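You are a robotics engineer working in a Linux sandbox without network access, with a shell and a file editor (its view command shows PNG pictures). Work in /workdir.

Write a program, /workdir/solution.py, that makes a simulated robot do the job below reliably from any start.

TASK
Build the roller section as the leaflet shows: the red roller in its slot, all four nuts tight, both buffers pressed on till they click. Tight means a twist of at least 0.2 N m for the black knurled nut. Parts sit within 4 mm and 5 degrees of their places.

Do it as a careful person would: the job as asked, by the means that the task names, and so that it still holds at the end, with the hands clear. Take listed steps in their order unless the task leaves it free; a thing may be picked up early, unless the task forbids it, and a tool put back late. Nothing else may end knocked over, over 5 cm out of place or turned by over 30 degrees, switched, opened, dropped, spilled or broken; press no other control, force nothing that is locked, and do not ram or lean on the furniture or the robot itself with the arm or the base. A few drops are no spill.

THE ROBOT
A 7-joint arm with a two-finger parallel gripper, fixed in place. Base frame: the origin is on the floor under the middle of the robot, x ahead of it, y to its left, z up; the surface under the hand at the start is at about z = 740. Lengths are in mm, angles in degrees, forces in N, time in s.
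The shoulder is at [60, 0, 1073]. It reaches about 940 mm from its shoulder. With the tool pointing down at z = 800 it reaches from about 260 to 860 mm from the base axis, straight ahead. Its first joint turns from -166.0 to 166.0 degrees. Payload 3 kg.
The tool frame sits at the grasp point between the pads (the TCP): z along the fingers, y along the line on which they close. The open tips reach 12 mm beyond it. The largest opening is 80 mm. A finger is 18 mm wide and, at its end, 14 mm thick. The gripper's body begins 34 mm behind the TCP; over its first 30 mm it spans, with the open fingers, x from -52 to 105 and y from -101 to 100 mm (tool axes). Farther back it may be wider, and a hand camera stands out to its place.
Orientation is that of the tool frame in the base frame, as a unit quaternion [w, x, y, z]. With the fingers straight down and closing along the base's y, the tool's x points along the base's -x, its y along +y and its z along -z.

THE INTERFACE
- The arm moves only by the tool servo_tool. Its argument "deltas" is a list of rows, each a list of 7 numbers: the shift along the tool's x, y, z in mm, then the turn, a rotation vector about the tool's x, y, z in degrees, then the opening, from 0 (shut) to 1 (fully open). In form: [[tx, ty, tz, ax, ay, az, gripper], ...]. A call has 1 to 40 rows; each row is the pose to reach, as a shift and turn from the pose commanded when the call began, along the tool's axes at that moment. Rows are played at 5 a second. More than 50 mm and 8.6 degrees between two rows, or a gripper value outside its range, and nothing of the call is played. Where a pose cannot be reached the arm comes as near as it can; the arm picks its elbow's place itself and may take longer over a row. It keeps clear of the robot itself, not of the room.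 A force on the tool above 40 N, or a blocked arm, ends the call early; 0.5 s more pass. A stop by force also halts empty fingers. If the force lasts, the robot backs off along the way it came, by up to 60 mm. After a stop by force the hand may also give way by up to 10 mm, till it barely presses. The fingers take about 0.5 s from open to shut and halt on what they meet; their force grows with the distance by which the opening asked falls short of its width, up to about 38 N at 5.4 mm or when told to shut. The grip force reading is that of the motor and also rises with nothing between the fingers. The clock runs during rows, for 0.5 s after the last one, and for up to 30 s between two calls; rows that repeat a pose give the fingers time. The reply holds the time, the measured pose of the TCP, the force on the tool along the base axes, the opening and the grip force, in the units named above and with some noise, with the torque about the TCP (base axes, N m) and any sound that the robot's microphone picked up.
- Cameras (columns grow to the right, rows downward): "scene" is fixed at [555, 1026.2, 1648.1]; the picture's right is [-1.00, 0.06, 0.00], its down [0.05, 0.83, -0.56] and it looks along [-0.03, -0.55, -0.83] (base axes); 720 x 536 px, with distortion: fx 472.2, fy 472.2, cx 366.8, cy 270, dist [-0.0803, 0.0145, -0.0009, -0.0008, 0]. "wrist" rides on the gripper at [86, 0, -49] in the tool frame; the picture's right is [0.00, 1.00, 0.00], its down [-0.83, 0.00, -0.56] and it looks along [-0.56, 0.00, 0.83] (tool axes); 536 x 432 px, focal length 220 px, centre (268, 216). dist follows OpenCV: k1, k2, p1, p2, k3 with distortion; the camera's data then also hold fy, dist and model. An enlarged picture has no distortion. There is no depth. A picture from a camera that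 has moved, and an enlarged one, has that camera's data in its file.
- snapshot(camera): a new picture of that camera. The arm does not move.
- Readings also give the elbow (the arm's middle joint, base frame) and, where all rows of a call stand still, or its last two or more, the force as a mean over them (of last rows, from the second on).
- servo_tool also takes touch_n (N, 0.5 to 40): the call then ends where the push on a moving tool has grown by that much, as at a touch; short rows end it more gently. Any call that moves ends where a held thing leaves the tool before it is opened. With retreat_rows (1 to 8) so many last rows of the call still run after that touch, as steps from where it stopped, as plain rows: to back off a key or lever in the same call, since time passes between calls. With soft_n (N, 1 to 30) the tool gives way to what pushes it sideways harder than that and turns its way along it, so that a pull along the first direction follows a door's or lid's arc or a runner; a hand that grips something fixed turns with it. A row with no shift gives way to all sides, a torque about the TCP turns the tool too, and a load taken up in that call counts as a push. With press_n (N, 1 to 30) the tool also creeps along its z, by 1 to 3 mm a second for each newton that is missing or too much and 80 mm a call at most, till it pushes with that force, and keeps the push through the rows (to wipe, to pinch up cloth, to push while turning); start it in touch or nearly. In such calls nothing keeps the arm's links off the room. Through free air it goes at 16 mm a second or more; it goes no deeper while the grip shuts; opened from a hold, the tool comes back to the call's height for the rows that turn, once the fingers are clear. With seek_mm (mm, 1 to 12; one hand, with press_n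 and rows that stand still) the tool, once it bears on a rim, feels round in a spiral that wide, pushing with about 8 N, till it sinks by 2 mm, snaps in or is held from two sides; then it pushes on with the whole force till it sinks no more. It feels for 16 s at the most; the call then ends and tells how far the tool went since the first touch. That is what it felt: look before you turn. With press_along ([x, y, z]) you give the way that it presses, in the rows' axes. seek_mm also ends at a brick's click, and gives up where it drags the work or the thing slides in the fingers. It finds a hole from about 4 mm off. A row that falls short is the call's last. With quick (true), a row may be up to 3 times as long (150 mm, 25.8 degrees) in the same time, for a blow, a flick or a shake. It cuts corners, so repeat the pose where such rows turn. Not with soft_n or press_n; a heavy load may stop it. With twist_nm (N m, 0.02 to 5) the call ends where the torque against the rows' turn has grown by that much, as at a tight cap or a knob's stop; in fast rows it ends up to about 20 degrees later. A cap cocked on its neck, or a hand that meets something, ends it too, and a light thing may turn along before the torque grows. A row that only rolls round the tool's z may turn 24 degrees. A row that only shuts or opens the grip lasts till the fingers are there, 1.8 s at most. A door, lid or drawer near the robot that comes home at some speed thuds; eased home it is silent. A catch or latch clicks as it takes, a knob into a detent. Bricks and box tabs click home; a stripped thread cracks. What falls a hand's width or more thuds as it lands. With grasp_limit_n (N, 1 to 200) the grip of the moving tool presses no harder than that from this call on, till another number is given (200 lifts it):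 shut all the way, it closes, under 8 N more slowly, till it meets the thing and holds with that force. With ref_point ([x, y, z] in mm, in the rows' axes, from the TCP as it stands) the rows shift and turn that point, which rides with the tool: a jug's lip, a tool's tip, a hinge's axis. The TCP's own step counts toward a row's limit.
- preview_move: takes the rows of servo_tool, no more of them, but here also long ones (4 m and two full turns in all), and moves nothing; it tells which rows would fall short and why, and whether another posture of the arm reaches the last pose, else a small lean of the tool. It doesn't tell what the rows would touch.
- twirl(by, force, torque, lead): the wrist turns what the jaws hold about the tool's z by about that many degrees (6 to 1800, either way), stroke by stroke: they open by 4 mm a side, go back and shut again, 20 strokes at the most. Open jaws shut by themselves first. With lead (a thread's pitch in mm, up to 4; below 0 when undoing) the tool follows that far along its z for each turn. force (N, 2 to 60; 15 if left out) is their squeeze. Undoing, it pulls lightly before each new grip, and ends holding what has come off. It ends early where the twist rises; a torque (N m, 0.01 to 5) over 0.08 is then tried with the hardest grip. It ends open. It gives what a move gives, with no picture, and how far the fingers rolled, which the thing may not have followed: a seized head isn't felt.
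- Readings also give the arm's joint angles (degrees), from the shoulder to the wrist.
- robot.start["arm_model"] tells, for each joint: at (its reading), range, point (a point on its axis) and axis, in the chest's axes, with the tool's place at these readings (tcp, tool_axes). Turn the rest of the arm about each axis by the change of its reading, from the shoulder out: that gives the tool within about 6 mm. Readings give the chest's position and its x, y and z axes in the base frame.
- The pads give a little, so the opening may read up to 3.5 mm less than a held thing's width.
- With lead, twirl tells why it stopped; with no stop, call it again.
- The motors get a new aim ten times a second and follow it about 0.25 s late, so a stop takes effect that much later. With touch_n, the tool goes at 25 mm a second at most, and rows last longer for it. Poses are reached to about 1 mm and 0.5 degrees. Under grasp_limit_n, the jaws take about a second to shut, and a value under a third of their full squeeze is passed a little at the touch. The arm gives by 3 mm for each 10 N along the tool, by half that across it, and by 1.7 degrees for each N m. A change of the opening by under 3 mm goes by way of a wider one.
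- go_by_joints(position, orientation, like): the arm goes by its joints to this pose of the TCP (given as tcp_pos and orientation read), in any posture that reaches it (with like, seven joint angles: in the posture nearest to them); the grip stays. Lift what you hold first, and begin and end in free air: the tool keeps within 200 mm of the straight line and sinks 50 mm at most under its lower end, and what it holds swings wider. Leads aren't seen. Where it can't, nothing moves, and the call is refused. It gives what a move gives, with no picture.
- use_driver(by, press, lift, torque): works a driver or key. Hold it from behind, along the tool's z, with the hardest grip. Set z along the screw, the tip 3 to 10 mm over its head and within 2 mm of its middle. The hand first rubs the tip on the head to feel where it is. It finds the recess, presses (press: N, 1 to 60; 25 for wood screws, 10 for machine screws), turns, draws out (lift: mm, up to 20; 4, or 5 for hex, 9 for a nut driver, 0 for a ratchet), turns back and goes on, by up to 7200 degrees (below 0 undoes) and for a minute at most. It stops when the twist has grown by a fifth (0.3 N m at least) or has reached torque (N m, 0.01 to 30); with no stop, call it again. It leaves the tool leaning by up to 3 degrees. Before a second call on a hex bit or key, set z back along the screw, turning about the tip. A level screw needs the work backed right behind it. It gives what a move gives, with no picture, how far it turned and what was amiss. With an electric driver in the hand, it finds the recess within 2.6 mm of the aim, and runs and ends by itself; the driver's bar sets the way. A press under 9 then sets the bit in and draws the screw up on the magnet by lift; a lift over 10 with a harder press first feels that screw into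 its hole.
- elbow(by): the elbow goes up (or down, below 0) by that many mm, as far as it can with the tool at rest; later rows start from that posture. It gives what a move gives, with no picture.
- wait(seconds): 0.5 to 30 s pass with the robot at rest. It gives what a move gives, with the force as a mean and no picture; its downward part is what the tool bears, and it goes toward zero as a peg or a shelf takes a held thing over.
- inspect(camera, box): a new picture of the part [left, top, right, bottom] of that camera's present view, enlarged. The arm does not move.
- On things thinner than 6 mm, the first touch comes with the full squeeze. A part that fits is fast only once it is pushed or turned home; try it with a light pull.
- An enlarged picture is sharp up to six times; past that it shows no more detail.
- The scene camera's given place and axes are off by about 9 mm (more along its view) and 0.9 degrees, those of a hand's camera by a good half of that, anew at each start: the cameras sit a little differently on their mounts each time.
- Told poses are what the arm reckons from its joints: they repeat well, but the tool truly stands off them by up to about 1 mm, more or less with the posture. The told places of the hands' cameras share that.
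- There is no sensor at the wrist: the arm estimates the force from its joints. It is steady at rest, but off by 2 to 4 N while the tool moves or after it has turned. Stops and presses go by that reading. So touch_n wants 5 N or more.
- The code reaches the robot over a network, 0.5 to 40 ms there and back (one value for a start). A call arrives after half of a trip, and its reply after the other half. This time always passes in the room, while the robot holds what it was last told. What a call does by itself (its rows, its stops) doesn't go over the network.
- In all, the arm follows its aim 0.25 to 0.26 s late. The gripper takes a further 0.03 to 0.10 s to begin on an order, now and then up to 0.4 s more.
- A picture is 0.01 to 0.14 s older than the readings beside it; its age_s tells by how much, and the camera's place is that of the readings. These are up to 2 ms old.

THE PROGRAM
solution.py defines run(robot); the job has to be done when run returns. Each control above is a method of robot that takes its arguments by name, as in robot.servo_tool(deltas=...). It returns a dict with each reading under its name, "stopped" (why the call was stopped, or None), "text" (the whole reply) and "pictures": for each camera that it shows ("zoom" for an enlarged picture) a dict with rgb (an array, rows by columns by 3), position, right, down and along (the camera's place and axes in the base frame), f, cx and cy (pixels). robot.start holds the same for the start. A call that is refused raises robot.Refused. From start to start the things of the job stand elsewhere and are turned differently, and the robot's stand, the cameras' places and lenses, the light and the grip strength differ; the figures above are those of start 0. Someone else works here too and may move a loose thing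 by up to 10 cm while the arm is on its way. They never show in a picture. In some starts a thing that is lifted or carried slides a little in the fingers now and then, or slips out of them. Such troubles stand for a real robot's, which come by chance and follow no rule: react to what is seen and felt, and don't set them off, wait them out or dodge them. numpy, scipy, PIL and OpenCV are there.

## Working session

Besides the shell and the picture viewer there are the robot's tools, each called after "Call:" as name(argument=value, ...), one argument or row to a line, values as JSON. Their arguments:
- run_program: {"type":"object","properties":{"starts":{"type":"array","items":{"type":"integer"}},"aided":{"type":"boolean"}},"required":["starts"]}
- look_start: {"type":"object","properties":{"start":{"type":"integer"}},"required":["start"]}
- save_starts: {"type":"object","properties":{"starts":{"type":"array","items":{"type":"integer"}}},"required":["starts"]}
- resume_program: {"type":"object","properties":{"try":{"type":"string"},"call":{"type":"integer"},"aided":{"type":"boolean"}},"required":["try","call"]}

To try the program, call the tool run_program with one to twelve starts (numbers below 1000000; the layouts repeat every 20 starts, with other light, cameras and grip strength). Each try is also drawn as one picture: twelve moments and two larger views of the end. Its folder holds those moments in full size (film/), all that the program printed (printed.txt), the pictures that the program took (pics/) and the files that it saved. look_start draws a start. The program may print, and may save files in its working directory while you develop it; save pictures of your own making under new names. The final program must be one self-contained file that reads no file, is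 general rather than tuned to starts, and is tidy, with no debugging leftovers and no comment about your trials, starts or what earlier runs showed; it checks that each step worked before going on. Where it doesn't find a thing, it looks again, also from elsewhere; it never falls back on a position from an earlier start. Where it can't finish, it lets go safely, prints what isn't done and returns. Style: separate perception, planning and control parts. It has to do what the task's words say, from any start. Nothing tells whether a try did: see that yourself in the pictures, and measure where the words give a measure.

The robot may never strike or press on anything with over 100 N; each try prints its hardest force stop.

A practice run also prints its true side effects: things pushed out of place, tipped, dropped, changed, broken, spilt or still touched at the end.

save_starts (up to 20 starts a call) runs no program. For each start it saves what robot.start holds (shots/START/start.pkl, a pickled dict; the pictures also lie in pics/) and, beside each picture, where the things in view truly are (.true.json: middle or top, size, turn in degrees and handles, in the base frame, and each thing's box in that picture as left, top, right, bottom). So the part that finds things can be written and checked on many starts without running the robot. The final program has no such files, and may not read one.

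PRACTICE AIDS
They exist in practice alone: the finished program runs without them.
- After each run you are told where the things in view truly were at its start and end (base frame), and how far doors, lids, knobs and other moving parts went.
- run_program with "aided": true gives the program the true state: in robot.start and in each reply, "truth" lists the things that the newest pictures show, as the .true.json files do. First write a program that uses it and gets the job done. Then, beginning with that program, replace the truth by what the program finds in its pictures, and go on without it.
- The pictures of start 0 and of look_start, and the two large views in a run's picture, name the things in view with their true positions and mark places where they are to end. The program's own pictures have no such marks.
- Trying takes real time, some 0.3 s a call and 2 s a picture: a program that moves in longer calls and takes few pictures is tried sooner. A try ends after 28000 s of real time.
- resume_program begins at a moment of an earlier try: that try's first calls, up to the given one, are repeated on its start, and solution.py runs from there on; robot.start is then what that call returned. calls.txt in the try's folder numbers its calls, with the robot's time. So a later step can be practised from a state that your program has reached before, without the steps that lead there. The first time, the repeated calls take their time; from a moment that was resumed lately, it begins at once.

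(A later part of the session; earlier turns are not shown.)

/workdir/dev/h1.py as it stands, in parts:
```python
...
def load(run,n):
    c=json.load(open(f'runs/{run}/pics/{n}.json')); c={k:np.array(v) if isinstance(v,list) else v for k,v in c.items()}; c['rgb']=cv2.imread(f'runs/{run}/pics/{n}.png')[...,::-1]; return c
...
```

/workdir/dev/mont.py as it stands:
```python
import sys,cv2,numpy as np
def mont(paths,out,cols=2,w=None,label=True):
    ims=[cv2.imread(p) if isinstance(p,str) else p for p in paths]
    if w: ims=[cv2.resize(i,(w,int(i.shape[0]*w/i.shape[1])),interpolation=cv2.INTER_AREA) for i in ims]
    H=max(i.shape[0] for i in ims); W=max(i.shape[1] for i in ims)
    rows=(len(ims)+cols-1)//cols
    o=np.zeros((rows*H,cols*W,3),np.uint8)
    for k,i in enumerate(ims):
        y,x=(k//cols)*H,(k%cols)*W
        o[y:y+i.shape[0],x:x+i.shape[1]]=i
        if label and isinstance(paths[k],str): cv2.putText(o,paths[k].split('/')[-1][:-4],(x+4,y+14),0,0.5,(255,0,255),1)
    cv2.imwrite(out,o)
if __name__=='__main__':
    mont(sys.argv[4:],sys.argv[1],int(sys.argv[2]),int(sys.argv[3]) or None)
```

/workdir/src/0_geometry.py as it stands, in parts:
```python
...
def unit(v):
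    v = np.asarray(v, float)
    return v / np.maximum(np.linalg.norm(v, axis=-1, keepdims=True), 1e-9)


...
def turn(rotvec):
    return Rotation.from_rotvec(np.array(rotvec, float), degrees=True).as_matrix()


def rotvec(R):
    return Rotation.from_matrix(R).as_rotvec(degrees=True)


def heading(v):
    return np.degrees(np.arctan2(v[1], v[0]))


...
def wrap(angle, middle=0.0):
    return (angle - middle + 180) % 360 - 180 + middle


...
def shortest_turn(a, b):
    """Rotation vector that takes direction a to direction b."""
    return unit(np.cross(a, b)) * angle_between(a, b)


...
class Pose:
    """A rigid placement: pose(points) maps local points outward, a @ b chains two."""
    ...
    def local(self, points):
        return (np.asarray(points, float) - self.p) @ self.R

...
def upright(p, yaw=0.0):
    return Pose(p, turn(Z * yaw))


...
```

View /workdir/pics/a.png

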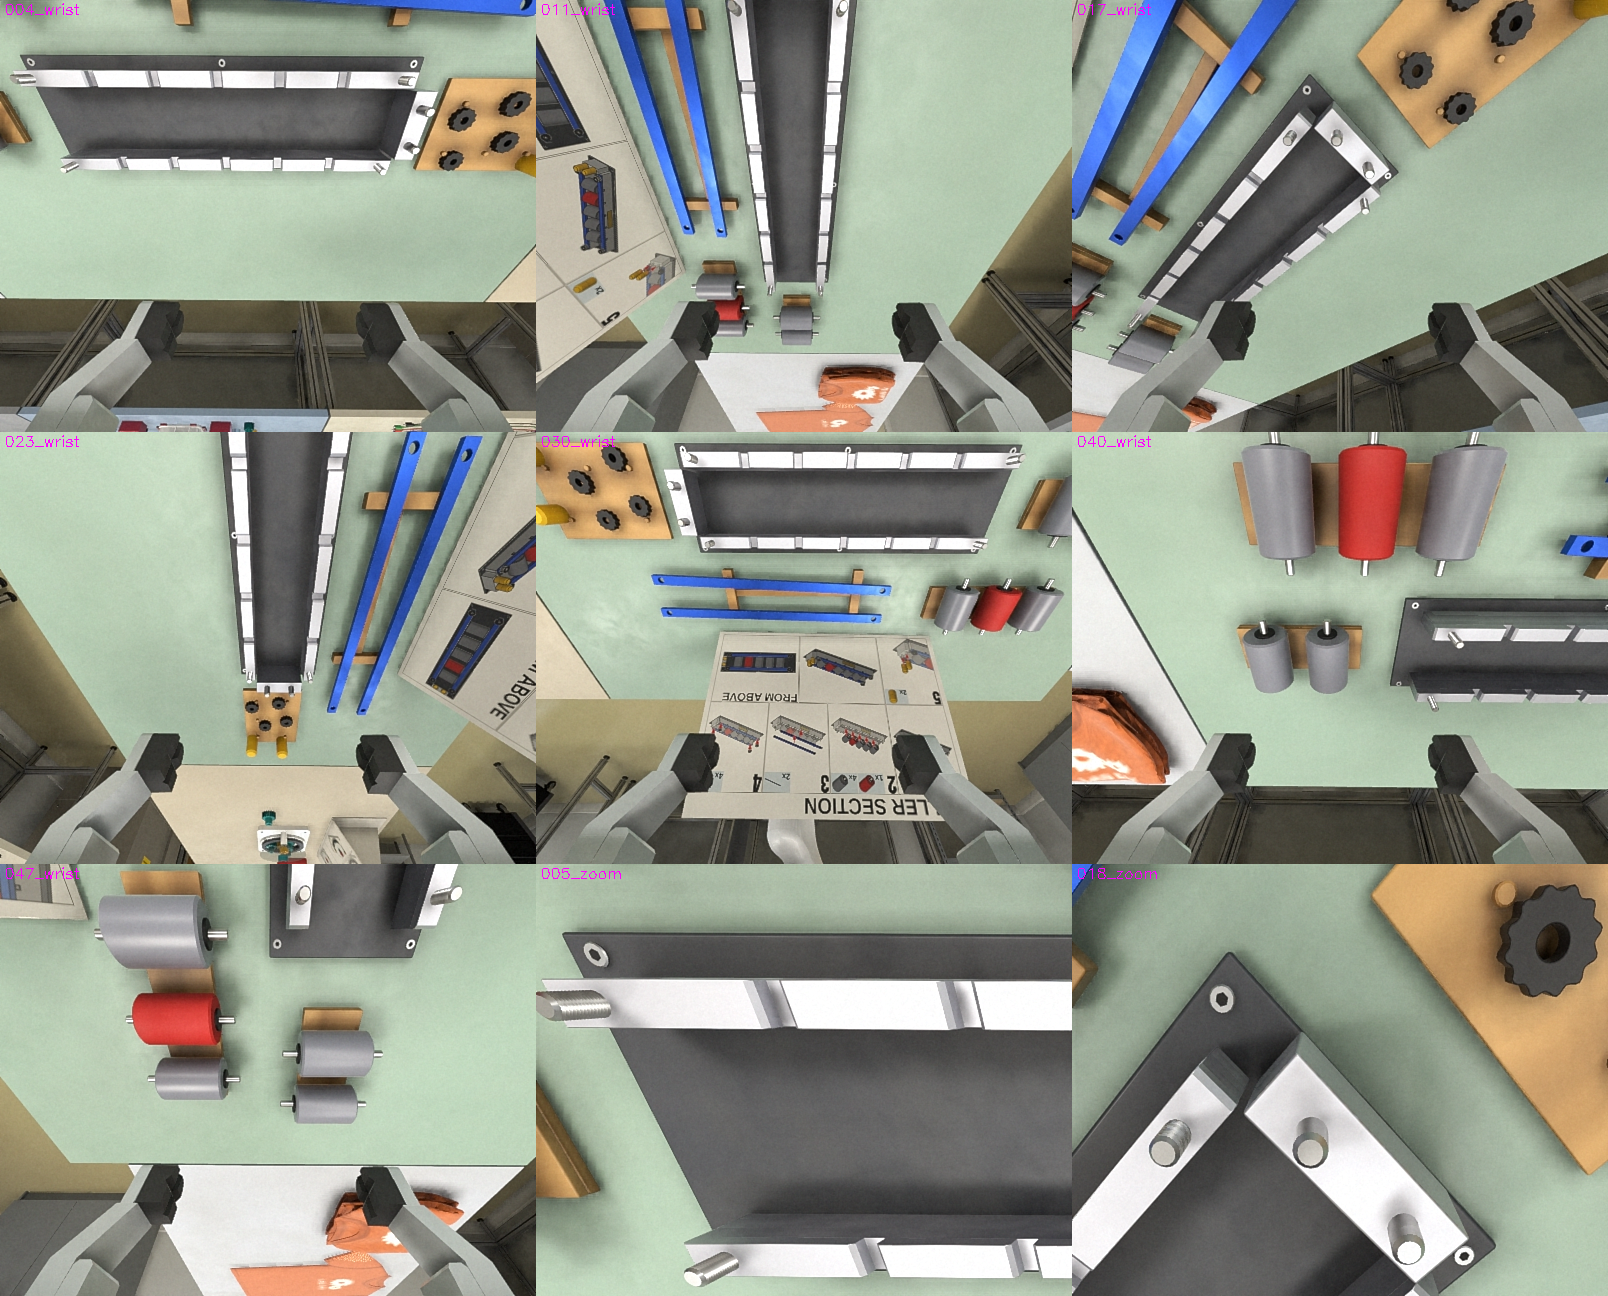

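```bash
cd /workdir
python3 - <<'E'
import pickle,json,glob,cv2
import numpy as np
np.set_printoptions(precision=2,suppress=True,linewidth=200)
L=pickle.load(open('runs/005_start1/log.pkl','rb'))
def bench(rgb):
    p=rgb.reshape(-1,3).astype(float)+4
    g=np.log(p[:,1]**2/(p[:,0]*p[:,2]))/2
    m=(g>0.08)&(g<0.3)&(p[:,1]>90)&(p[:,1]>p[:,0])&(p[:,1]>p[:,2])
    return np.median(p[m],0)-4 if m.sum()>50 else None, m.mean()
for n,p,R,c in L: print(n,*bench(c['rgb']))
for s in range(20):
    S=pickle.load(open(f'shots/{s}/start.pkl','rb'))
    print(s,*bench(S['pictures']['scene']['rgb']),*bench(S['pictures']['wrist']['rgb']), S['tcp_pos'], S['pictures']['scene']['position'],S['pictures']['scene']['f'],S['pictures']['wrist']['f'])
E
python3 dev/mont.py pics/a.png 5 360 $(for i in $(seq 0 19); do echo shots/$i/pics/000_scene.png; done)
```

```text
f180 [180. 200. 176.] 0.43880856135986734
f180_z0 [173. 190. 168.] 0.3328237285793256
f180_z1 [175. 193. 172.] 0.3063890616362631
f180_z2 [153. 169. 149.] 0.2007497236042012
f90 [179. 200. 175.] 0.3856844250967385
f90_z0 [162. 179. 158.] 0.23645228717523495
f90_z1 [165. 180. 160.] 0.3434563294637922
f90_z2 [187. 206. 182.] 0.48446137368711994
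f135 [165. 183. 161.] 0.44564503869541183
f135_z0 [152. 168. 149.] 0.4109444098949696
f135_z1 [168. 187. 164.] 0.5884596116639027
f270 [180. 199. 176.] 0.3972412244333886
f270_z0 [151. 167. 147.] 0.26761159480375896
f270_z1 [175. 194. 172.] 0.5204662451630735
f270_z2 [163. 180. 159.] 0.3611456605859591
f360 [178. 196. 173.] 0.26272284411276947
f360_z0 [168. 185. 163.] 0.33633050027639577
f360_z1 [175. 194. 172.] 0.29991535378662243
f360_z2 [161. 176. 156.] 0.39711598258706465
f360_z3 [153. 169. 149.] 0.4744161138750691
r180 [184. 204. 180.] 0.45657994748479824
r180_z0 [174. 190. 168.] 0.39093594527363185
r180_z1 [188. 208. 184.] 0.7208531992813709
hand [174. 176. 145.] 0.19689300411522634
r90 [186. 206. 181.] 0.47155714483139854
r90_z0 [169. 186. 164.] 0.6223353717523493
r90_z1 [183. 202. 178.] 0.6971133913764511
hand2 [174. 176. 145.] 0.19598765432098766
leaf1 [181. 201. 177.] 0.355449315920398
leaf2 [181. 202. 178.] 0.33152380458817027
leaf3 [181. 201. 178.] 0.28767188363736873
hand3 [164. 169. 138.] 0.1226440329218107
0 [166. 175. 147.] 0.279609763681592 [192. 216. 185.] 0.25519969596462133 [447.0, 225.6, 1038.1] [ 555.  1026.2 1648.1] 472.2 219.9
1 [176. 179. 147.] 0.26427497927031507 [177. 197. 173.] 0.3273821862907684 [521.1, -75.4, 1055.8] [1247.7  574.4 1900.8] 653.6 219.9
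2 [199. 217. 190.] 0.3017620232172471 [198. 218. 191.] 0.19443580707573244 [466.3, 77.2, 1085.7] [1332.9  371.8 1952.2] 674.1 219.9
3 [181. 202. 182.] 0.27333385157545603 [156. 181. 165.] 0.33969907407407407 [230.3, 444.0, 1063.7] [ 448.1 1073.8 1601.5] 476.4 219.9
4 [165. 193. 180.] 0.35711805555555554 [156. 183. 169.] 0.17278192371475953 [391.4, 123.8, 1043.6] [1306.2  281.1 1466.7] 587.3 219.9
5 [194. 208. 182.] 0.27581882255389717 [192. 203. 177.] 0.24485212824765062 [33.3, 371.9, 1023.4] [ 258.4 1051.1 1603.4] 505.2 219.9
6 [167. 174. 145.] 0.3232431592039801 [178. 193. 171.] 0.16746994195688225 [431.5, 61.0, 1046.2] [ 404.9 1224.9 1455.3] 573.8 219.9
7 [183. 198. 171.] 0.3042444029850746 [176. 189. 162.] 0.3126986594803759 [416.4, -249.5, 1006.5] [1168.9 -679.3 1979. ] 674.1 219.9
8 [175. 189. 166.] 0.340992951907131 [181. 194. 171.] 0.3003558595909342 [333.6, 449.4, 1105.2] [1237.8  322.7 1529. ] 548.2 219.9
9 [181. 194. 171.] 0.33423766583747927 [189. 205. 178.] 0.2271196102819237 [456.9, 242.4, 1010.5] [1339.5  308.3 1407.7] 578.9 219.9
10 [191. 213. 189.] 0.3504482794361526 [174. 185. 160.] 0.26743884742951907 [226.8, 320.4, 1043.7] [ 580.2 1179.7 1490.6] 571.1 219.9
11 [170. 190. 169.] 0.2652207711442786 [167. 192. 174.] 0.31457296849087896 [93.2, 429.0, 1065.3] [ 157.6 1441.2 1636.6] 674.1 219.9
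12 [168. 188. 169.] 0.5715925580431177 [174. 201. 182.] 0.18585889994472085 [457.0, -26.7, 1056.0] [ 423.2 1090.1 1588.7] 497.8 219.9
13 [157. 170. 144.] 0.3282960199004975 [153. 169. 145.] 0.17064417495854062 [385.3, 91.2, 1079.7] [1340.4  390.1 1417.8] 552.4 219.9
14 [175. 197. 176.] 0.34137385986733004 [190. 205. 177.] 0.2834050234936429 [422.0, 56.8, 1025.2] [1052.4 -518.4 1668. ] 549.8 219.9
15 [172. 189. 163.] 0.3392101990049751 [174. 193. 169.] 0.32299440298507465 [239.5, 314.4, 1018.7] [1344.5  274.7 1397.9] 592.8 219.9
16 [165. 184. 165.] 0.2597325870646766 [161. 181. 163.] 0.1925744541182974 [478.7, 80.5, 1088.2] [ 358.3 1552.4 1553.9] 674.1 219.9
17 [165. 183. 160.] 0.26122253316749583 [169. 185. 158.] 0.31436999032614704 [97.0, 537.8, 1062.5] [ 354.1 1087.4 1593.2] 461.7 219.9
18 [148. 177. 165.] 0.3465122305140962 [155. 178. 166.] 0.28872996130458817 [399.7, 383.4, 1028.0] [ 455.9 1005.7 1662.3] 447.1 219.9
19 [185. 189. 157.] 0.2749766791044776 [171. 190. 161.] 0.283253869541183 [446.7, 334.4, 1094.1] [1517.7   39.5 1669.7] 674.1 219.9
```

View /workdir/pics/a.png

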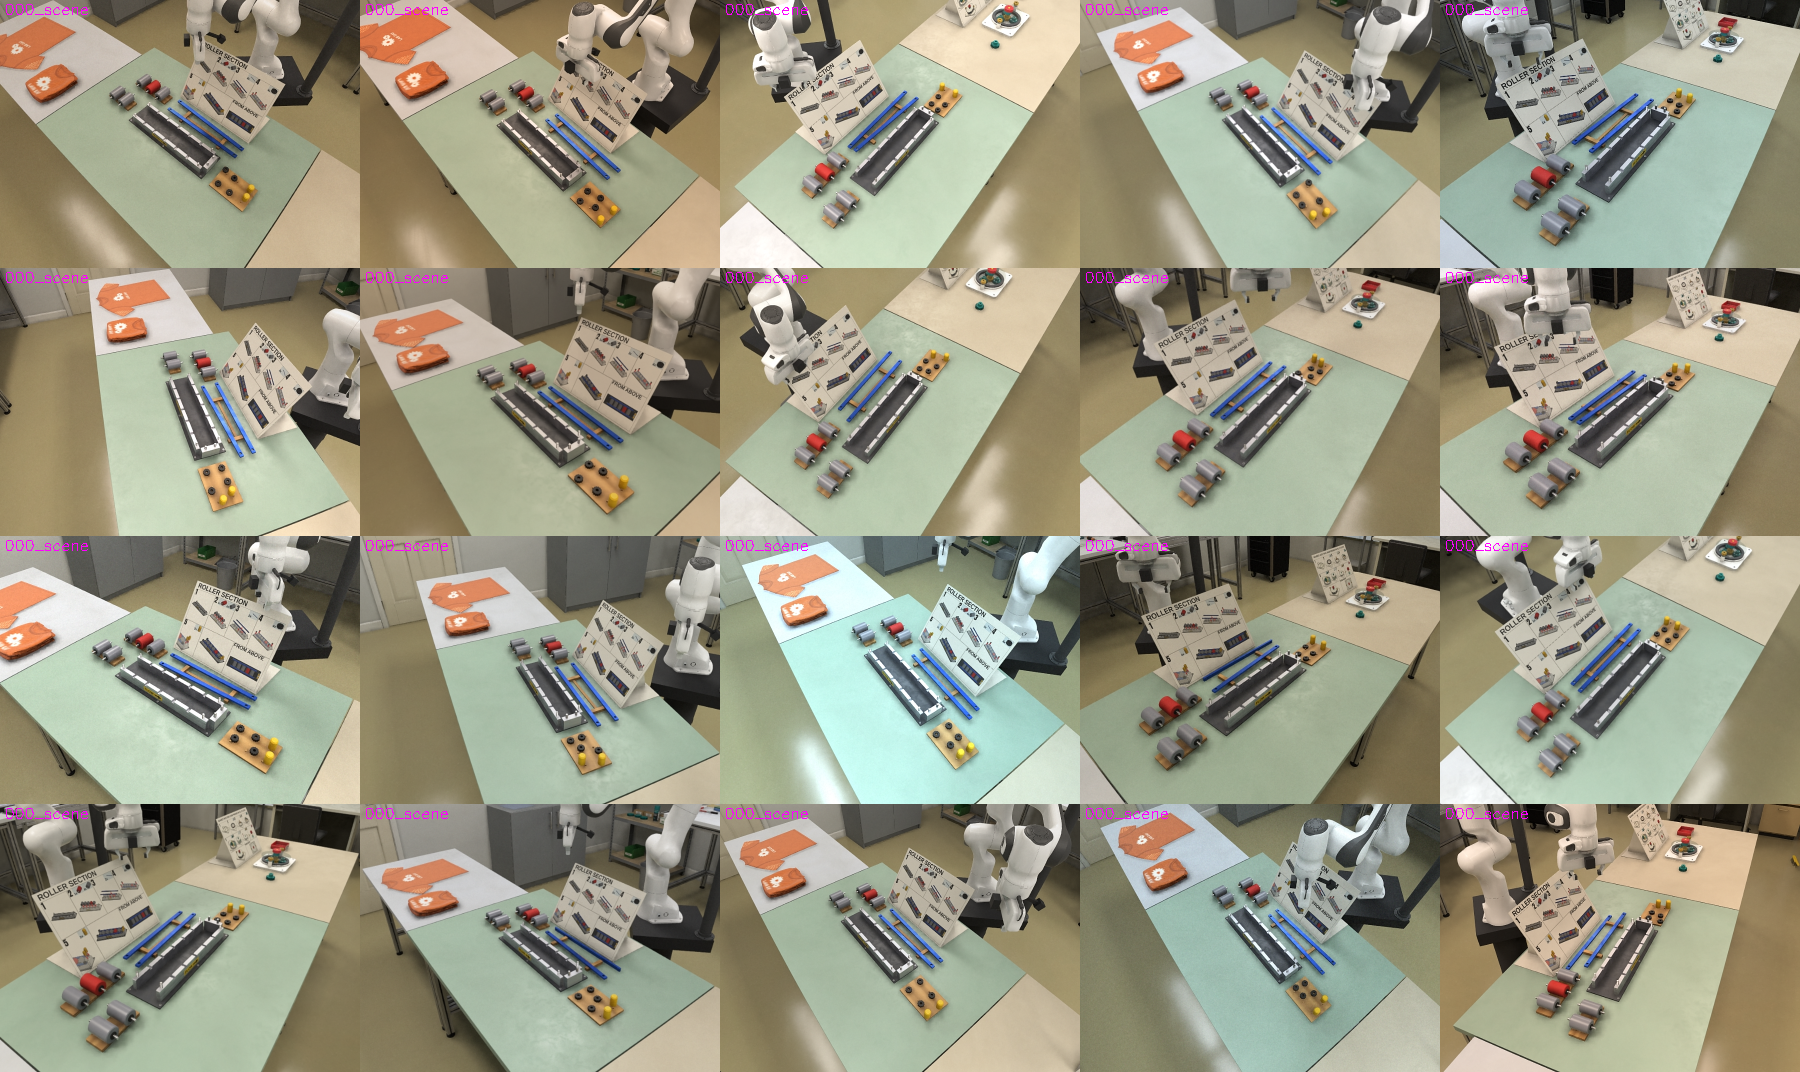

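```bash
cd /workdir && cat > src/2_planning.py <<'E'

# ======================================================================================
# Planning
# ======================================================================================

SHOULDER, UPPER_ARM, FOREARM, WRIST_OFFSET, WRIST_HEIGHT = np.array([60.0, 0, 1073]), 326.6, 392.8, 88.0, 207.0
FOREARM_KINK, LINK_RADIUS = 12.1, 65.0
ROLL_MIDDLE, ROLL_RANGE = 225.0, 138.0
DOWN = np.diag([1.0, -1.0, -1.0])


def tool_pose(p, yaw, lean=(0, 0, 0)):
    """The tool pointing down with its x heading along yaw, then tipped by the rotation vector lean."""
    return Pose(p, turn(lean) @ turn(Z * yaw) @ DOWN)


def yaw_and_lean(tool):
    """Undoes tool_pose, counting the yaw so that it runs with the last joint."""
    lean = shortest_turn(-Z, tool.z)
    return wrap(heading(turn(-lean) @ tool.x), heading(tool.p - SHOULDER) + ROLL_MIDDLE), lean


def straight(start, goal, step, turn_step=8.0):
    """Poses from start to goal, eased at both ends, that never take the last joint past its stop."""
    (yaw0, lean0), (yaw1, lean1) = yaw_and_lean(start), yaw_and_lean(goal)
    angle = np.hypot(yaw1 - yaw0, np.linalg.norm(lean1 - lean0))
    need = max(np.linalg.norm(goal.p - start.p) / step, angle / turn_step)
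    count = int(np.ceil(need)) + 2 if need > 1 else 1
    k = np.arange(count) + 0.5
    shares = np.cumsum(np.minimum(np.minimum(k, count - k), 2))
    return [tool_pose(start.p + s * (goal.p - start.p), yaw0 + s * (yaw1 - yaw0), lean0 + s * (lean1 - lean0))
            for s in shares / shares[-1]]


def posture(tool):
    """Elbow, wrist and the last joint's distance from its middle, with the elbow up; None if out of reach."""
    flange = tool.p - WRIST_HEIGHT * tool.z
    forearm = unit(flange - SHOULDER)
    for _ in range(3):
        outward = unit(forearm - (forearm @ tool.z) * tool.z)
        wrist = flange - WRIST_OFFSET * outward
        span, way = np.linalg.norm(wrist - SHOULDER), unit(wrist - SHOULDER)
        if span > UPPER_ARM + FOREARM - 12:
            return None
        hinge = unit(np.cross(way, Z))
        lift = np.degrees(np.arccos((UPPER_ARM ** 2 + span ** 2 - FOREARM ** 2) / (2 * UPPER_ARM * span)))
        elbow = SHOULDER + UPPER_ARM * turn(hinge * lift) @ way
        forearm = turn(-hinge * FOREARM_KINK) @ unit(wrist - elbow)
    return elbow, wrist, wrap(heading(tool.R.T @ outward) - ROLL_MIDDLE)
E
cat > src/3_control.py <<'E'

# ======================================================================================
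# Control
# ======================================================================================


class Arm:
    """Moves the tool and keeps the latest readings."""

    def __init__(self, robot):
        self.robot = robot
        self.opening = robot.start['gripper_width']
        self.note(robot.start)

    def note(self, reply):
        w, x, y, z = reply['orientation']
        self.pose = Pose(reply['tcp_pos'], Rotation.from_quat([x, y, z, w]).as_matrix())
        self.width, self.elbow = reply['gripper_width'], np.array(reply['elbow'])
        self.text, self.stopped = reply['text'], reply['stopped']

    def play(self, poses, **guards):
        """Plays the poses as rows and tells whether nothing stopped them."""
        while poses:
            rows = []
            for pose in poses[:40]:
                row = [*self.pose.local(pose.p), *rotvec(self.pose.R.T @ pose.R), min(self.opening / FULL_OPENING, 1)]
                if np.linalg.norm(row[3:6]) > 170:
                    break
                rows.append([float(value) for value in row])
            self.note(self.robot.servo_tool(deltas=rows, **guards))
            if self.stopped:
                return False
            poses = poses[len(rows):]
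        return True

    def move(self, goal, step=45.0, **guards):
        return self.play(straight(self.pose, goal, step) + [goal], **guards)
E
cat > dev/rec.py <<'E'


# ---- dev recorder ----
import pickle as _pk, time as _time, traceback as _tb
np.set_printoptions(precision=2, suppress=True, linewidth=200)
_STD = ('clock', 'tcp_pos', 'orientation', 'force', 'moment', 'gripper_width', 'gripper_force', 'joint angles', 'elbow', 'chest position', 'chest axes')
class _Rec:
    def __init__(s, robot):
        s._r = robot; s.start = robot.start; s.Refused = robot.Refused; s.log = [('start', {}, s._slim(robot.start))]; s.t0 = _time.time()
    def _slim(s, r):
        r = dict(r); r['pictures'] = {k: {a: b for a, b in v.items() if a != 'rgb'} for k, v in r.get('pictures', {}).items()}; return r
    def __getattr__(s, name):
        f = getattr(s._r, name)
        def call(**kw):
            r = f(**kw); s.log.append((name, kw, s._slim(r)))
            if name not in ('snapshot', 'inspect'):
                ex = [l for l in r['text'].split('\n') if l.split(':')[0] not in _STD and not l.startswith('joints allow') and not l.startswith('truth')]
                q = r.get('joint angles', [0] * 7)
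                print(f"   #{len(s.log)-1} {name[:5]} n={len(kw.get('deltas', []))} { {k: v for k, v in kw.items() if k != 'deltas'} or ''} p={r.get('tcp_pos')} F={r.get('force')} w={r.get('gripper_width')} q3={q[2]:.0f} q7={q[6]:.0f} t={r.get('clock')} {ex or ''}")
            return r
        return call
_run = run
def run(robot):
    global REC
    REC = _Rec(robot)
    try: _run(REC)
    except Exception: print(_tb.format_exc())
    finally:
        _pk.dump(REC.log, open('log.pkl', 'wb')); print('real time', _time.time() - REC.t0)
E
cat > dev/e2.py <<'E'

def _proj(c,P):
    Xc=(np.atleast_2d(P)-c['position'])@np.array([c['right'],c['down'],c['along']]).T
    return Xc[:,:2]/Xc[:,2:]*c['f']+[c['cx'],c['cy']]
def _zoom(robot,cam,c,P,mag):
    H,W=c['rgb'].shape[:2]; u,v=_proj(c,P)[0]; w,h=W/mag/2,H/mag/2
    u=np.clip(u,w,W-w); v=np.clip(v,h,H-h)
    return robot.inspect(camera=cam,box=[int(u-w),int(v-h),int(u+w),int(v+h)])['pictures']['zoom']
def run(robot):
    a=Arm(robot)
    r=[t for t in robot.start['truth'] if 'red' in t['name']][0]
    ang=round(r['yaw']/45)*45
    F=upright(turn(Z*(ang-90))@np.array([705,-85,740.]),ang)
    def go(x,y,z,yaw,lean=(0,0,0)):
        g=tool_pose(F((x,y,z)),ang+yaw,lean); a.move(g); po=posture(a.pose); print('model',po)
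        print('elbow',a.elbow)
        return robot.snapshot(camera='wrist')['pictures']['wrist']
    a.move(Pose([*a.pose.p[:2],1110],a.pose.R))
    c=go(0,20,350,255)
    _zoom(robot,'wrist',c,F((130,260,80)),2.5)
    c=go(-250,20,330,215)
    c=go(300,20,330,255)
    sc=robot.snapshot(camera='scene')['pictures']['scene']
    for x in (-160,0,160): _zoom(robot,'scene',sc,F((x,0,40)),4)
    c=go(160,0,190,180)
    _zoom(robot,'wrist',c,F((170,0,40)),2.5)
    c=go(160,-40,190,90)
    _zoom(robot,'wrist',c,F((170,0,40)),2.5)
    c=go(-160,-40,190,90)
    _zoom(robot,'wrist',c,F((-170,0,40)),2.5)
    c=go(-130,0,190,180)
    _zoom(robot,'wrist',c,F((-170,0,40)),2.5)
    c=go(-275,120,150,180)
    _zoom(robot,'wrist',c,F((-275,150,30)),3)
    c=go(30,60,150,180)
    c=go(340,0,140,180)
    _zoom(robot,'wrist',c,F((320,0,10)),2.5)
    _zoom(robot,'scene',sc,F((340,0,10)),5)
E
cat > build.sh <<'E'
#!/bin/sh
# ./build.sh [extra dev files...]
cd /workdir && cat src/[0-9]*.py "$@" > solution.py && python3 -c "import ast;ast.parse(open('solution.py').read())" && wc -l solution.py
E
chmod +x build.sh; ./build.sh dev/e2.py dev/rec.py
```

```text
384 solution.py
```

Call:
run_program(
  starts=[12,13,18,19],
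  aided=true,
)

```text
start 12: the program ran to its end; ended at 35 s after 34 calls; force stops 0; side effects: none; picture: runs/009_start12/film.png
truly, at the start (base frame, mm): grey drum roller middle [695.0, 90.0, 770.0], turned 135.0 degrees; grey drum roller middle [599.0, 186.0, 770.0], turned 135.0 degrees; grey drum roller middle [827.0, 170.0, 770.0], turned 135.0 degrees; red brake roller middle [647.0, 138.0, 770.0], turned 135.0 degrees; grey drum roller middle [779.0, 218.0, 770.0], turned 135.0 degrees; blue keeper bar middle [396.0, 440.0, 758.0], turned 133.0 degrees; blue keeper bar middle [367.0, 394.0, 758.0], turned 133.0 degrees; black knurled nut middle [383.0, 672.0, 753.0], turned 136.0 degrees; black knurled nut middle [329.0, 704.0, 753.0], turned 131.0 degrees; yellow end buffer middle [294.0, 737.0, 768.0], turned 137.0 degrees; black knurled nut middle [340.0, 629.0, 753.0], turned 135.0 degrees; black knurled nut middle [302.0, 668.0, 753.0], turned 132.0 degrees; yellow end buffer middle [261.0, 708.0, 768.0], turned 135.0 degrees; leaflet middle [314.0, 250.0, 873.0], turned 134.0 degrees
truly, at the end (base frame, mm): grey drum roller middle [695.0, 90.0, 770.0], turned 135.0 degrees; grey drum roller middle [599.0, 186.0, 770.0], turned 135.0 degrees; grey drum roller middle [827.0, 170.0, 770.0], turned 135.0 degrees; red brake roller middle [647.0, 138.0, 770.0], turned 135.0 degrees; grey drum roller middle [779.0, 218.0, 770.0], turned 135.0 degrees; blue keeper bar middle [396.0, 440.0, 758.0], turned 133.0 degrees; blue keeper bar middle [367.0, 394.0, 758.0], turned 133.0 degrees; black knurled nut middle [383.0, 672.0, 753.0], turned 136.0 degrees; black knurled nut middle [329.0, 704.0, 753.0], turned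 131.0 degrees; yellow end buffer middle [294.0, 737.0, 768.0], turned 137.0 degrees; black knurled nut middle [340.0, 629.0, 753.0], turned 135.0 degrees; black knurled nut middle [302.0, 668.0, 753.0], turned 132.0 degrees; yellow end buffer middle [261.0, 708.0, 768.0], turned 135.0 degrees; leaflet middle [314.0, 250.0, 873.0], turned 134.0 degrees
ervo n=5  p=[456.5, -26.9, 1110.7] F=[0.3, -0.7, -1.3] w=80.0 q3=-1 q7=-4 t=1.5 
   #2 servo n=22  p=[525.8, 324.4, 1094.2] F=[-0.4, -1.6, 0.6] w=80.0 q3=5 q7=-129 t=6.5 
   #3 servo n=8  p=[544.9, 423.9, 1090.3] F=[-0.5, -0.6, 0.6] w=80.0 q3=11 q7=-166 t=8.6 
model (array([ 185.69,  109.93, 1353.68]), array([ 478.28,  365.84, 1297.14]), np.float64(123.35356334600749))
elbow [ 193.9  100.9 1353. ]
   #6 servo n=9  p=[721.6, 247.8, 1070.2] F=[-2.2, -0.8, 1.0] w=80.0 q3=1 q7=-150 t=10.9 
model (array([ 272.58,   79.34, 1307.91]), array([ 639.46,  216.27, 1277.21]), np.float64(104.85000766209117))
elbow [ 273.    77.9 1308. ]
   #8 servo n=16  p=[332.5, 637.6, 1067.0] F=[0.3, -1.3, 0.5] w=80.0 q3=18 q7=-138 t=14.7 
model (array([ 144.36,  198.36, 1318.37]), array([ 297.12,  557.53, 1274.2 ]), np.float64(97.82136467434941))
elbow [ 169.   187.8 1316.1]
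   #14 servo n=13  p=[445.6, 551.2, 930.0] F=[-0.6, 1.4, 1.5] w=80.0 q3=5 q7=-78 t=17.9 
model (array([ 191.99,  188.39, 1304.85]), array([ 395.84,  479.33, 1137.25]), np.float64(35.24214614895118))
elbow [ 199.9  183.  1304.9]
   #17 servo n=15  p=[474.2, 579.8, 930.4] F=[-0.3, -0.1, -0.2] w=80.0 q3=-12 q7=5 t=21.4 
model (array([ 209.18,  208.83, 1275.  ]), array([ 423.05,  508.19, 1137.4 ]), np.float64(-54.43035795323635))
elbow [ 188.1  224.  1273. ]
   #20 servo n=11  p=[699.0, 353.7, 929.4] F=[-0.6, -0.7, -0.5] w=80.0 q3=-14 q7=-22 t=24.2 
model (array([ 295.31,  130.25, 1258.29]), array([ 622.01,  311.08, 1136.4 ]), np.float64(-28.93722924637541))
elbow [ 281.1  156.1 1256. ]
   #23 servo n=15  p=[650.8, 346.5, 930.2] F=[-0.7, -1.1, 0.9] w=80.0 q3=-1 q7=-105 t=27.7 
model (array([ 264.28,  119.81, 1297.9 ]), array([ 573.11,  300.93, 1136.31]), np.float64(59.32578914822875))
elbow [ 263.1  121.8 1298. ]
   #26 servo n=8  p=[668.9, 158.5, 890.2] F=[-0.9, 0.4, 1.4] w=80.0 q3=-3 q7=-122 t=29.9 
model (array([ 270.05,   54.8 , 1317.01]), array([ 585.59,  137.11, 1098.04]), np.float64(75.55374644546578))
elbow [ 267.9   61.1 1317.1]
   #29 servo n=10  p=[495.0, 418.3, 889.9] F=[0.0, -1.7, -0.2] w=80.0 q3=4 q7=-89 t=32.4 
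model (array([ 203.97,  138.45, 1331.4 ]), array([ 430.89,  356.68, 1096.51]), np.float64(46.07582431293207))
elbow [ 209.9  133.1 1330.9]
   #31 servo n=11  p=[318.8, 678.8, 880.2] F=[0.4, -1.7, 0.8] w=80.0 q3=8 q7=-62 t=35.2 
model (array([ 159.07,  259.85, 1244.26]), array([ 287.3 ,  596.19, 1087.02]), np.float64(20.688777224296302))
elbow [ 175.9  252.9 1243. ]
real time 22.315345764160156

start 13: the program ran to its end; ended at 34 s after 34 calls; force stops 0; side effects: none; picture: runs/009_start13/film.png
truly, at the start (base frame, mm): grey drum roller middle [695.0, 90.0, 770.0], turned 135.0 degrees; grey drum roller middle [599.0, 186.0, 770.0], turned 135.0 degrees; grey drum roller middle [827.0, 170.0, 770.0], turned 135.0 degrees; red brake roller middle [647.0, 138.0, 770.0], turned 135.0 degrees; grey drum roller middle [779.0, 218.0, 770.0], turned 135.0 degrees; blue keeper bar middle [420.0, 411.0, 758.0], turned 137.0 degrees; blue keeper bar middle [346.0, 378.0, 748.0], turned 133.0 degrees; black knurled nut middle [380.0, 654.0, 753.0], turned 131.0 degrees; black knurled nut middle [341.0, 693.0, 753.0], turned 122.0 degrees; yellow end buffer middle [303.0, 748.0, 768.0], turned 125.0 degrees; black knurled nut middle [340.0, 629.0, 753.0], turned 135.0 degrees; black knurled nut middle [284.0, 672.0, 753.0], turned 135.0 degrees; yellow end buffer middle [246.0, 713.0, 768.0], turned 136.0 degrees; leaflet middle [323.0, 230.0, 873.0], turned 135.0 degrees
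truly, at the end (base frame, mm): grey drum roller middle [695.0, 90.0, 770.0], turned 135.0 degrees; grey drum roller middle [599.0, 186.0, 770.0], turned 135.0 degrees; grey drum roller middle [827.0, 170.0, 770.0], turned 135.0 degrees; red brake roller middle [647.0, 138.0, 770.0], turned 135.0 degrees; grey drum roller middle [779.0, 218.0, 770.0], turned 135.0 degrees; blue keeper bar middle [420.0, 411.0, 758.0], turned 137.0 degrees; blue keeper bar middle [346.0, 378.0, 748.0], turned 133.0 degrees; black knurled nut middle [380.0, 654.0, 753.0], turned 131.0 degrees; black knurled nut middle [341.0, 693.0, 753.0], turned 122.0 degrees; yellow end buffer middle [303.0, 748.0, 768.0], turned 125.0 degrees; black knurled nut middle [340.0, 629.0, 753.0], turned 135.0 degrees; black knurled nut middle [284.0, 672.0, 753.0], turned 135.0 degrees; yellow end buffer middle [246.0, 713.0, 768.0], turned 136.0 degrees; leaflet middle [323.0, 230.0, 873.0], turned 135.0 degrees
servo n=2  p=[385.2, 91.1, 1110.5] F=[0.8, 0.1, -0.8] w=79.9 q3=-6 q7=20 t=1.0 
   #2 servo n=22  p=[508.9, 350.1, 1094.7] F=[1.5, 1.2, 1.1] w=79.9 q3=-14 q7=-126 t=5.9 
   #3 servo n=8  p=[545.0, 423.9, 1089.5] F=[2.0, -0.4, 1.4] w=79.9 q3=-13 q7=-171 t=8.0 
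model (array([ 186.64,  110.58, 1353.  ]), array([ 479.48,  366.27, 1296.81]), np.float64(123.45468022290953))
elbow [ 177.1  122.  1353.1]
   #6 servo n=9  p=[722.4, 247.9, 1069.8] F=[1.7, 1.7, 2.0] w=79.9 q3=-23 q7=-156 t=10.3 
model (array([ 272.42,   79.1 , 1308.13]), array([ 639.32,  215.73, 1276.33]), np.float64(104.6974084596273))
elbow [ 260.9  113.1 1304. ]
   #8 servo n=16  p=[331.2, 636.0, 1068.3] F=[1.8, 1.1, 1.6] w=79.9 q3=-5 q7=-144 t=14.0 
model (array([ 143.65,  197.1 , 1319.62]), array([ 296.15,  556.42, 1275.74]), np.float64(98.14772975453309))
elbow [ 137.2  200.1 1319. ]
   #14 servo n=13  p=[445.2, 551.7, 929.5] F=[0.8, 2.1, 1.6] w=79.9 q3=-17 q7=-87 t=17.2 
model (array([ 192.09,  188.72, 1304.52]), array([ 395.76,  479.71, 1136.78]), np.float64(35.041213408220074))
elbow [ 162.8  209.  1302.1]
   #17 servo n=15  p=[473.0, 579.8, 929.9] F=[1.6, 1.0, 0.8] w=79.9 q3=-32 q7=-3 t=20.8 
model (array([ 208.7 ,  208.6 , 1275.59]), array([ 422.  ,  507.82, 1136.81]), np.float64(-54.42703759947972))
elbow [ 153.1  249.1 1262.8]
   #20 servo n=11  p=[700.4, 353.5, 930.7] F=[-1.1, 0.6, 1.4] w=79.9 q3=-34 q7=-30 t=23.5 
model (array([ 295.95,  129.98, 1257.67]), array([ 623.54,  310.45, 1137.66]), np.float64(-28.693290399102693))
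elbow [ 261.9  192.9 1242.1]
   #23 servo n=15  p=[650.7, 346.5, 930.0] F=[1.8, 1.4, 1.2] w=79.9 q3=-21 q7=-113 t=27.1 
model (array([ 265.06,  120.54, 1296.8 ]), array([ 574.37,  302.37, 1136.93]), np.float64(59.449545275149376))
elbow [ 243.1  159.1 1292.1]
   #26 servo n=8  p=[667.7, 159.5, 890.1] F=[1.4, 1.1, 0.5] w=79.9 q3=-24 q7=-130 t=29.2 
model (array([ 268.14,   54.78, 1318.65]), array([ 581.54,  137.26, 1096.68]), np.float64(75.01216993888198))
elbow [ 255.1  104.9 1313.2]
   #29 servo n=10  p=[495.4, 417.3, 891.0] F=[0.4, -0.3, 0.6] w=79.9 q3=-19 q7=-98 t=31.7 
model (array([ 204.13,  138.22, 1331.44]), array([ 432.31,  357.04, 1098.32]), np.float64(46.070482596645945))
elbow [ 177.8  165.2 1329.1]
   #31 servo n=11  p=[317.8, 679.1, 881.0] F=[-0.4, 1.1, 0.4] w=79.9 q3=-12 q7=-71 t=34.5 
model (array([ 158.63,  259.53, 1245.  ]), array([ 286.49,  595.96, 1087.64]), np.float64(20.707294459828802))
elbow [ 132.9  269.  1242.9]
real time 23.597615718841553

start 18: the program ran to its end; ended at 35 s after 34 calls; force stops 0; side effects: none; picture: runs/009_start18/film.png
truly, at the start (base frame, mm): grey drum roller middle [695.0, 90.0, 770.0], turned 135.0 degrees; grey drum roller middle [599.0, 186.0, 770.0], turned 135.0 degrees; grey drum roller middle [827.0, 170.0, 770.0], turned 135.0 degrees; red brake roller middle [647.0, 138.0, 770.0], turned 135.0 degrees; grey drum roller middle [779.0, 218.0, 770.0], turned 135.0 degrees; blue keeper bar middle [400.0, 431.0, 758.0], turned 134.0 degrees; blue keeper bar middle [357.0, 383.0, 752.0], turned 138.0 degrees; black knurled nut middle [377.0, 653.0, 753.0], turned 132.0 degrees; black knurled nut middle [345.0, 685.0, 753.0], turned 129.0 degrees; yellow end buffer middle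 [289.0, 745.0, 768.0], turned 134.0 degrees; black knurled nut middle [340.0, 629.0, 753.0], turned 135.0 degrees; black knurled nut middle [301.0, 668.0, 753.0], turned 135.0 degrees; yellow end buffer middle [260.0, 692.0, 768.0], turned 142.0 degrees; leaflet middle [351.0, 201.0, 873.0], turned 135.0 degrees
truly, at the end (base frame, mm): grey drum roller middle [695.0, 90.0, 770.0], turned 135.0 degrees; grey drum roller middle [599.0, 186.0, 770.0], turned 135.0 degrees; grey drum roller middle [827.0, 170.0, 770.0], turned 135.0 degrees; red brake roller middle [647.0, 138.0, 770.0], turned 135.0 degrees; grey drum roller middle [779.0, 218.0, 770.0], turned 135.0 degrees; blue keeper bar middle [400.0, 431.0, 758.0], turned 134.0 degrees; blue keeper bar middle [357.0, 383.0, 752.0], turned 138.0 degrees; black knurled nut middle [377.0, 653.0, 753.0], turned 132.0 degrees; black knurled nut middle [345.0, 685.0, 753.0], turned 129.0 degrees; yellow end buffer middle [289.0, 745.0, 768.0], turned 134.0 degrees; black knurled nut middle [340.0, 629.0, 753.0], turned 135.0 degrees; black knurled nut middle [301.0, 668.0, 753.0], turned 135.0 degrees; yellow end buffer middle [260.0, 692.0, 768.0], turned 142.0 degrees
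   #1 servo n=5  p=[399.5, 382.9, 1110.0] F=[0.6, -0.4, -0.2] w=79.9 q3=1 q7=48 t=1.6 
   #2 servo n=22  p=[512.8, 415.4, 1094.7] F=[4.2, -7.7, 3.8] w=79.9 q3=3 q7=-121 t=6.5 
   #3 servo n=8  p=[544.1, 424.2, 1089.5] F=[3.6, -6.9, 2.7] w=79.9 q3=3 q7=-168 t=8.6 
model (array([ 185.5 ,  110.24, 1353.65]), array([ 477.47,  366.71, 1296.5 ]), np.float64(123.15784153734569))
elbow [ 187.8  108.1 1354. ]
   #6 servo n=9  p=[721.9, 248.1, 1069.8] F=[4.2, -5.6, 2.8] w=79.9 q3=-9 q7=-152 t=10.9 
model (array([ 273.04,   79.69, 1307.38]), array([ 639.83,  216.88, 1276.88]), np.float64(104.43692774284261))
elbow [ 268.1   92.9 1306.8]
   #8 servo n=16  p=[331.0, 635.1, 1069.3] F=[4.4, -5.2, 1.8] w=79.9 q3=11 q7=-140 t=14.7 
model (array([ 143.08,  195.48, 1321.1 ]), array([ 295.71,  554.64, 1276.36]), np.float64(97.71750932626162))
elbow [ 158.   189.9 1320.1]
   #14 servo n=13  p=[446.3, 552.2, 928.7] F=[3.4, -8.0, 2.8] w=79.9 q3=-3 q7=-82 t=17.9 
model (array([ 192.6 ,  189.22, 1303.83]), array([ 396.35,  479.97, 1135.78]), np.float64(35.62806470917303))
elbow [ 187.   192.9 1304.1]
   #17 servo n=15  p=[473.7, 580.0, 930.9] F=[0.8, -4.3, 0.9] w=79.9 q3=-18 q7=3 t=21.4 
model (array([ 208.91,  208.61, 1275.43]), array([ 422.65,  508.05, 1137.81]), np.float64(-54.6464954083325))
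elbow [ 177.8  231.  1272. ]
   #20 servo n=11  p=[700.1, 353.4, 930.7] F=[1.9, -3.9, -0.1] w=79.9 q3=-21 q7=-24 t=24.2 
model (array([ 295.72,  130.01, 1257.94]), array([ 623.15,  310.6 , 1137.68]), np.float64(-29.041808492406744))
elbow [ 275.   168.1 1252. ]
   #23 servo n=15  p=[650.4, 346.7, 929.4] F=[4.5, -5.0, 2.8] w=79.9 q3=-7 q7=-107 t=27.7 
model (array([ 265.07,  120.68, 1296.72]), array([ 574.09,  302.53, 1136.33]), np.float64(59.5716948173889))
elbow [ 257.  134. 1296.]
   #26 servo n=8  p=[668.6, 159.1, 890.3] F=[4.5, -5.0, 3.4] w=79.9 q3=-10 q7=-125 t=29.9 
model (array([ 268.82,   54.76, 1318.08]), array([ 582.96,  137.13, 1097.12]), np.float64(75.2997359703391))
elbow [ 263.    76.3 1316.9]
   #29 servo n=10  p=[495.5, 417.9, 891.6] F=[4.5, -4.7, 3.9] w=79.9 q3=-4 q7=-93 t=32.4 
model (array([ 203.97,  137.92, 1331.69]), array([ 432.26,  356.63, 1098.58]), np.float64(46.33096957921242))
elbow [ 199.   143.  1331.9]
   #31 servo n=11  p=[317.9, 678.2, 879.7] F=[2.8, -6.1, 4.1] w=79.9 q3=2 q7=-65 t=35.2 
model (array([ 158.91,  259.48, 1244.91]), array([ 286.93,  595.36, 1086.51]), np.float64(20.847794515169767))
elbow [ 163.   258.1 1244.9]
real time 22.81250524520874

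start 19: the program ran to its end; ended at 35 s after 34 calls; force stops 0; side effects: none; picture: runs/009_start19/film.png
truly, at the start (base frame, mm): grey drum roller middle [695.0, 90.0, 770.0], turned 135.0 degrees; grey drum roller middle [599.0, 186.0, 770.0], turned 135.0 degrees; grey drum roller middle [827.0, 170.0, 770.0], turned 135.0 degrees; red brake roller middle [647.0, 138.0, 770.0], turned 135.0 degrees; grey drum roller middle [779.0, 218.0, 770.0], turned 135.0 degrees; blue keeper bar middle [419.0, 408.0, 758.0], turned 135.0 degrees; blue keeper bar middle [393.0, 341.0, 744.0], turned 134.0 degrees; black knurled nut middle [397.0, 679.0, 753.0], turned 135.0 degrees; black knurled nut middle [356.0, 701.0, 753.0], turned 138.0 degrees; yellow end buffer middle [302.0, 770.0, 768.0], turned 140.0 degrees; black knurled nut middle [351.0, 642.0, 753.0], turned 127.0 degrees; black knurled nut middle [317.0, 675.0, 753.0], turned 133.0 degrees; yellow end buffer middle [279.0, 727.0, 768.0], turned 131.0 degrees; leaflet middle [340.0, 220.0, 873.0], turned 135.0 degrees
truly, at the end (base frame, mm): grey drum roller middle [695.0, 90.0, 770.0], turned 135.0 degrees; grey drum roller middle [599.0, 186.0, 770.0], turned 135.0 degrees; grey drum roller middle [827.0, 170.0, 770.0], turned 135.0 degrees; red brake roller middle [647.0, 138.0, 770.0], turned 135.0 degrees; grey drum roller middle [779.0, 218.0, 770.0], turned 135.0 degrees; blue keeper bar middle [419.0, 408.0, 758.0], turned 135.0 degrees; blue keeper bar middle [393.0, 341.0, 744.0], turned 134.0 degrees; black knurled nut middle [397.0, 679.0, 753.0], turned 135.0 degrees; black knurled nut middle [356.0, 701.0, 753.0], turned 138.0 degrees; yellow end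 buffer middle [302.0, 770.0, 768.0], turned 140.0 degrees; black knurled nut middle [351.0, 642.0, 753.0], turned 127.0 degrees; black knurled nut middle [317.0, 675.0, 753.0], turned 133.0 degrees; yellow end buffer middle [279.0, 727.0, 768.0], turned 131.0 degrees
   #1 servo n=2  p=[446.2, 333.9, 1109.9] F=[-0.5, 0.1, -0.9] w=80.1 q3=1 q7=41 t=0.9 
   #2 servo n=22  p=[523.3, 405.3, 1094.5] F=[0.8, 1.2, 0.4] w=80.1 q3=5 q7=-122 t=5.9 
   #3 servo n=8  p=[544.5, 424.3, 1090.0] F=[1.5, 0.2, 1.0] w=80.1 q3=6 q7=-168 t=8.0 
model (array([ 185.8 ,  110.06, 1353.58]), array([ 478.34,  366.  , 1296.92]), np.float64(123.98266174542209))
elbow [ 191.2  105.1 1352.9]
   #6 servo n=9  p=[721.4, 246.1, 1070.3] F=[0.7, 0.9, 0.7] w=80.1 q3=-4 q7=-150 t=10.4 
model (array([ 271.74,   78.95, 1308.8 ]), array([ 638.59,  215.74, 1277.22]), np.float64(104.29447443445065))
elbow [ 270.    84.  1308.8]
   #8 servo n=16  p=[330.9, 635.8, 1071.3] F=[2.3, 0.3, 0.9] w=80.1 q3=16 q7=-139 t=14.2 
model (array([ 143.68,  195.95, 1320.52]), array([ 297.06,  555.12, 1278.52]), np.float64(98.08837210020158))
elbow [ 166.9  186.  1319.1]
   #14 servo n=13  p=[446.5, 552.4, 929.5] F=[0.7, 0.6, 1.6] w=80.1 q3=1 q7=-80 t=17.6 
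model (array([ 191.93,  188.42, 1304.86]), array([ 395.3 ,  478.85, 1135.81]), np.float64(35.259652073239636))
elbow [ 194.1  187.  1304.8]
   #17 servo n=15  p=[473.6, 580.1, 930.2] F=[0.9, 0.8, -0.1] w=80.1 q3=-14 q7=4 t=21.2 
model (array([ 209.14,  209.24, 1274.61]), array([ 422.78,  508.96, 1137.44]), np.float64(-54.619826600438216))
elbow [ 184.9  226.  1272. ]
   #20 servo n=11  p=[700.4, 353.8, 931.1] F=[0.2, 0.2, 0.9] w=80.1 q3=-19 q7=-23 t=24.1 
model (array([ 295.81,  130.41, 1257.53]), array([ 623.28,  311.51, 1138.12]), np.float64(-28.979271340620983))
elbow [ 277.   165.1 1253.1]
   #23 servo n=15  p=[650.6, 346.3, 930.2] F=[0.8, 0.6, 1.3] w=80.1 q3=-4 q7=-106 t=27.7 
model (array([ 264.95,  120.27, 1297.05]), array([ 574.37,  301.83, 1137.09]), np.float64(59.60790935268085))
elbow [ 261.  127. 1297.]
   #26 servo n=8  p=[668.0, 159.0, 889.2] F=[0.6, 1.5, 0.4] w=80.1 q3=-7 q7=-123 t=29.9 
model (array([ 268.97,   54.7 , 1317.97]), array([ 582.51,  136.77, 1096.06]), np.float64(75.2324309103351))
elbow [ 265.    69.1 1317. ]
   #29 servo n=10  p=[494.4, 417.8, 890.8] F=[1.4, 0.3, 1.5] w=80.1 q3=-0 q7=-91 t=32.5 
model (array([ 203.88,  138.24, 1331.56]), array([ 431.68,  357.1 , 1098.1 ]), np.float64(46.29710436240475))
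elbow [ 203.9  138.2 1332. ]
   #31 servo n=11  p=[319.1, 678.9, 880.8] F=[0.8, -0.2, 0.4] w=80.1 q3=5 q7=-64 t=35.3 
model (array([ 159.17,  259.56, 1244.65]), array([ 287.65,  595.82, 1087.44]), np.float64(20.959035578233966))
elbow [ 169.   255.8 1244. ]
real time 23.247415781021118
```

```bash
cd /workdir && ls runs/009_start12/pics | head -50 | tr '\n' ' ' && python3 dev/mont.py pics/a.png 5 380 $(ls runs/009_start12/pics/*.png | tail -n +3)
```

```text
000_scene.json 000_scene.png 000_wrist.json 000_wrist.png 005_wrist.json 005_wrist.png 006_zoom.json 006_zoom.png 008_wrist.json 008_wrist.png 011_wrist.json 011_wrist.png 012_scene.json 012_scene.png 013_zoom.json 013_zoom.png 014_zoom.json 014_zoom.png 015_zoom.json 015_zoom.png 017_wrist.json 017_wrist.png 018_zoom.json 018_zoom.png 021_wrist.json 021_wrist.png 022_zoom.json 022_zoom.png 024_wrist.json 024_wrist.png 025_zoom.json 025_zoom.png 028_wrist.json 028_wrist.png 029_zoom.json 029_zoom.png 031_wrist.json 031_wrist.png 032_zoom.json 032_zoom.png 034_wrist.json 034_wrist.png 037_wrist.json 037_wrist.png 038_zoom.json 038_zoom.png 039_zoom.json 039_zoom.png 
```

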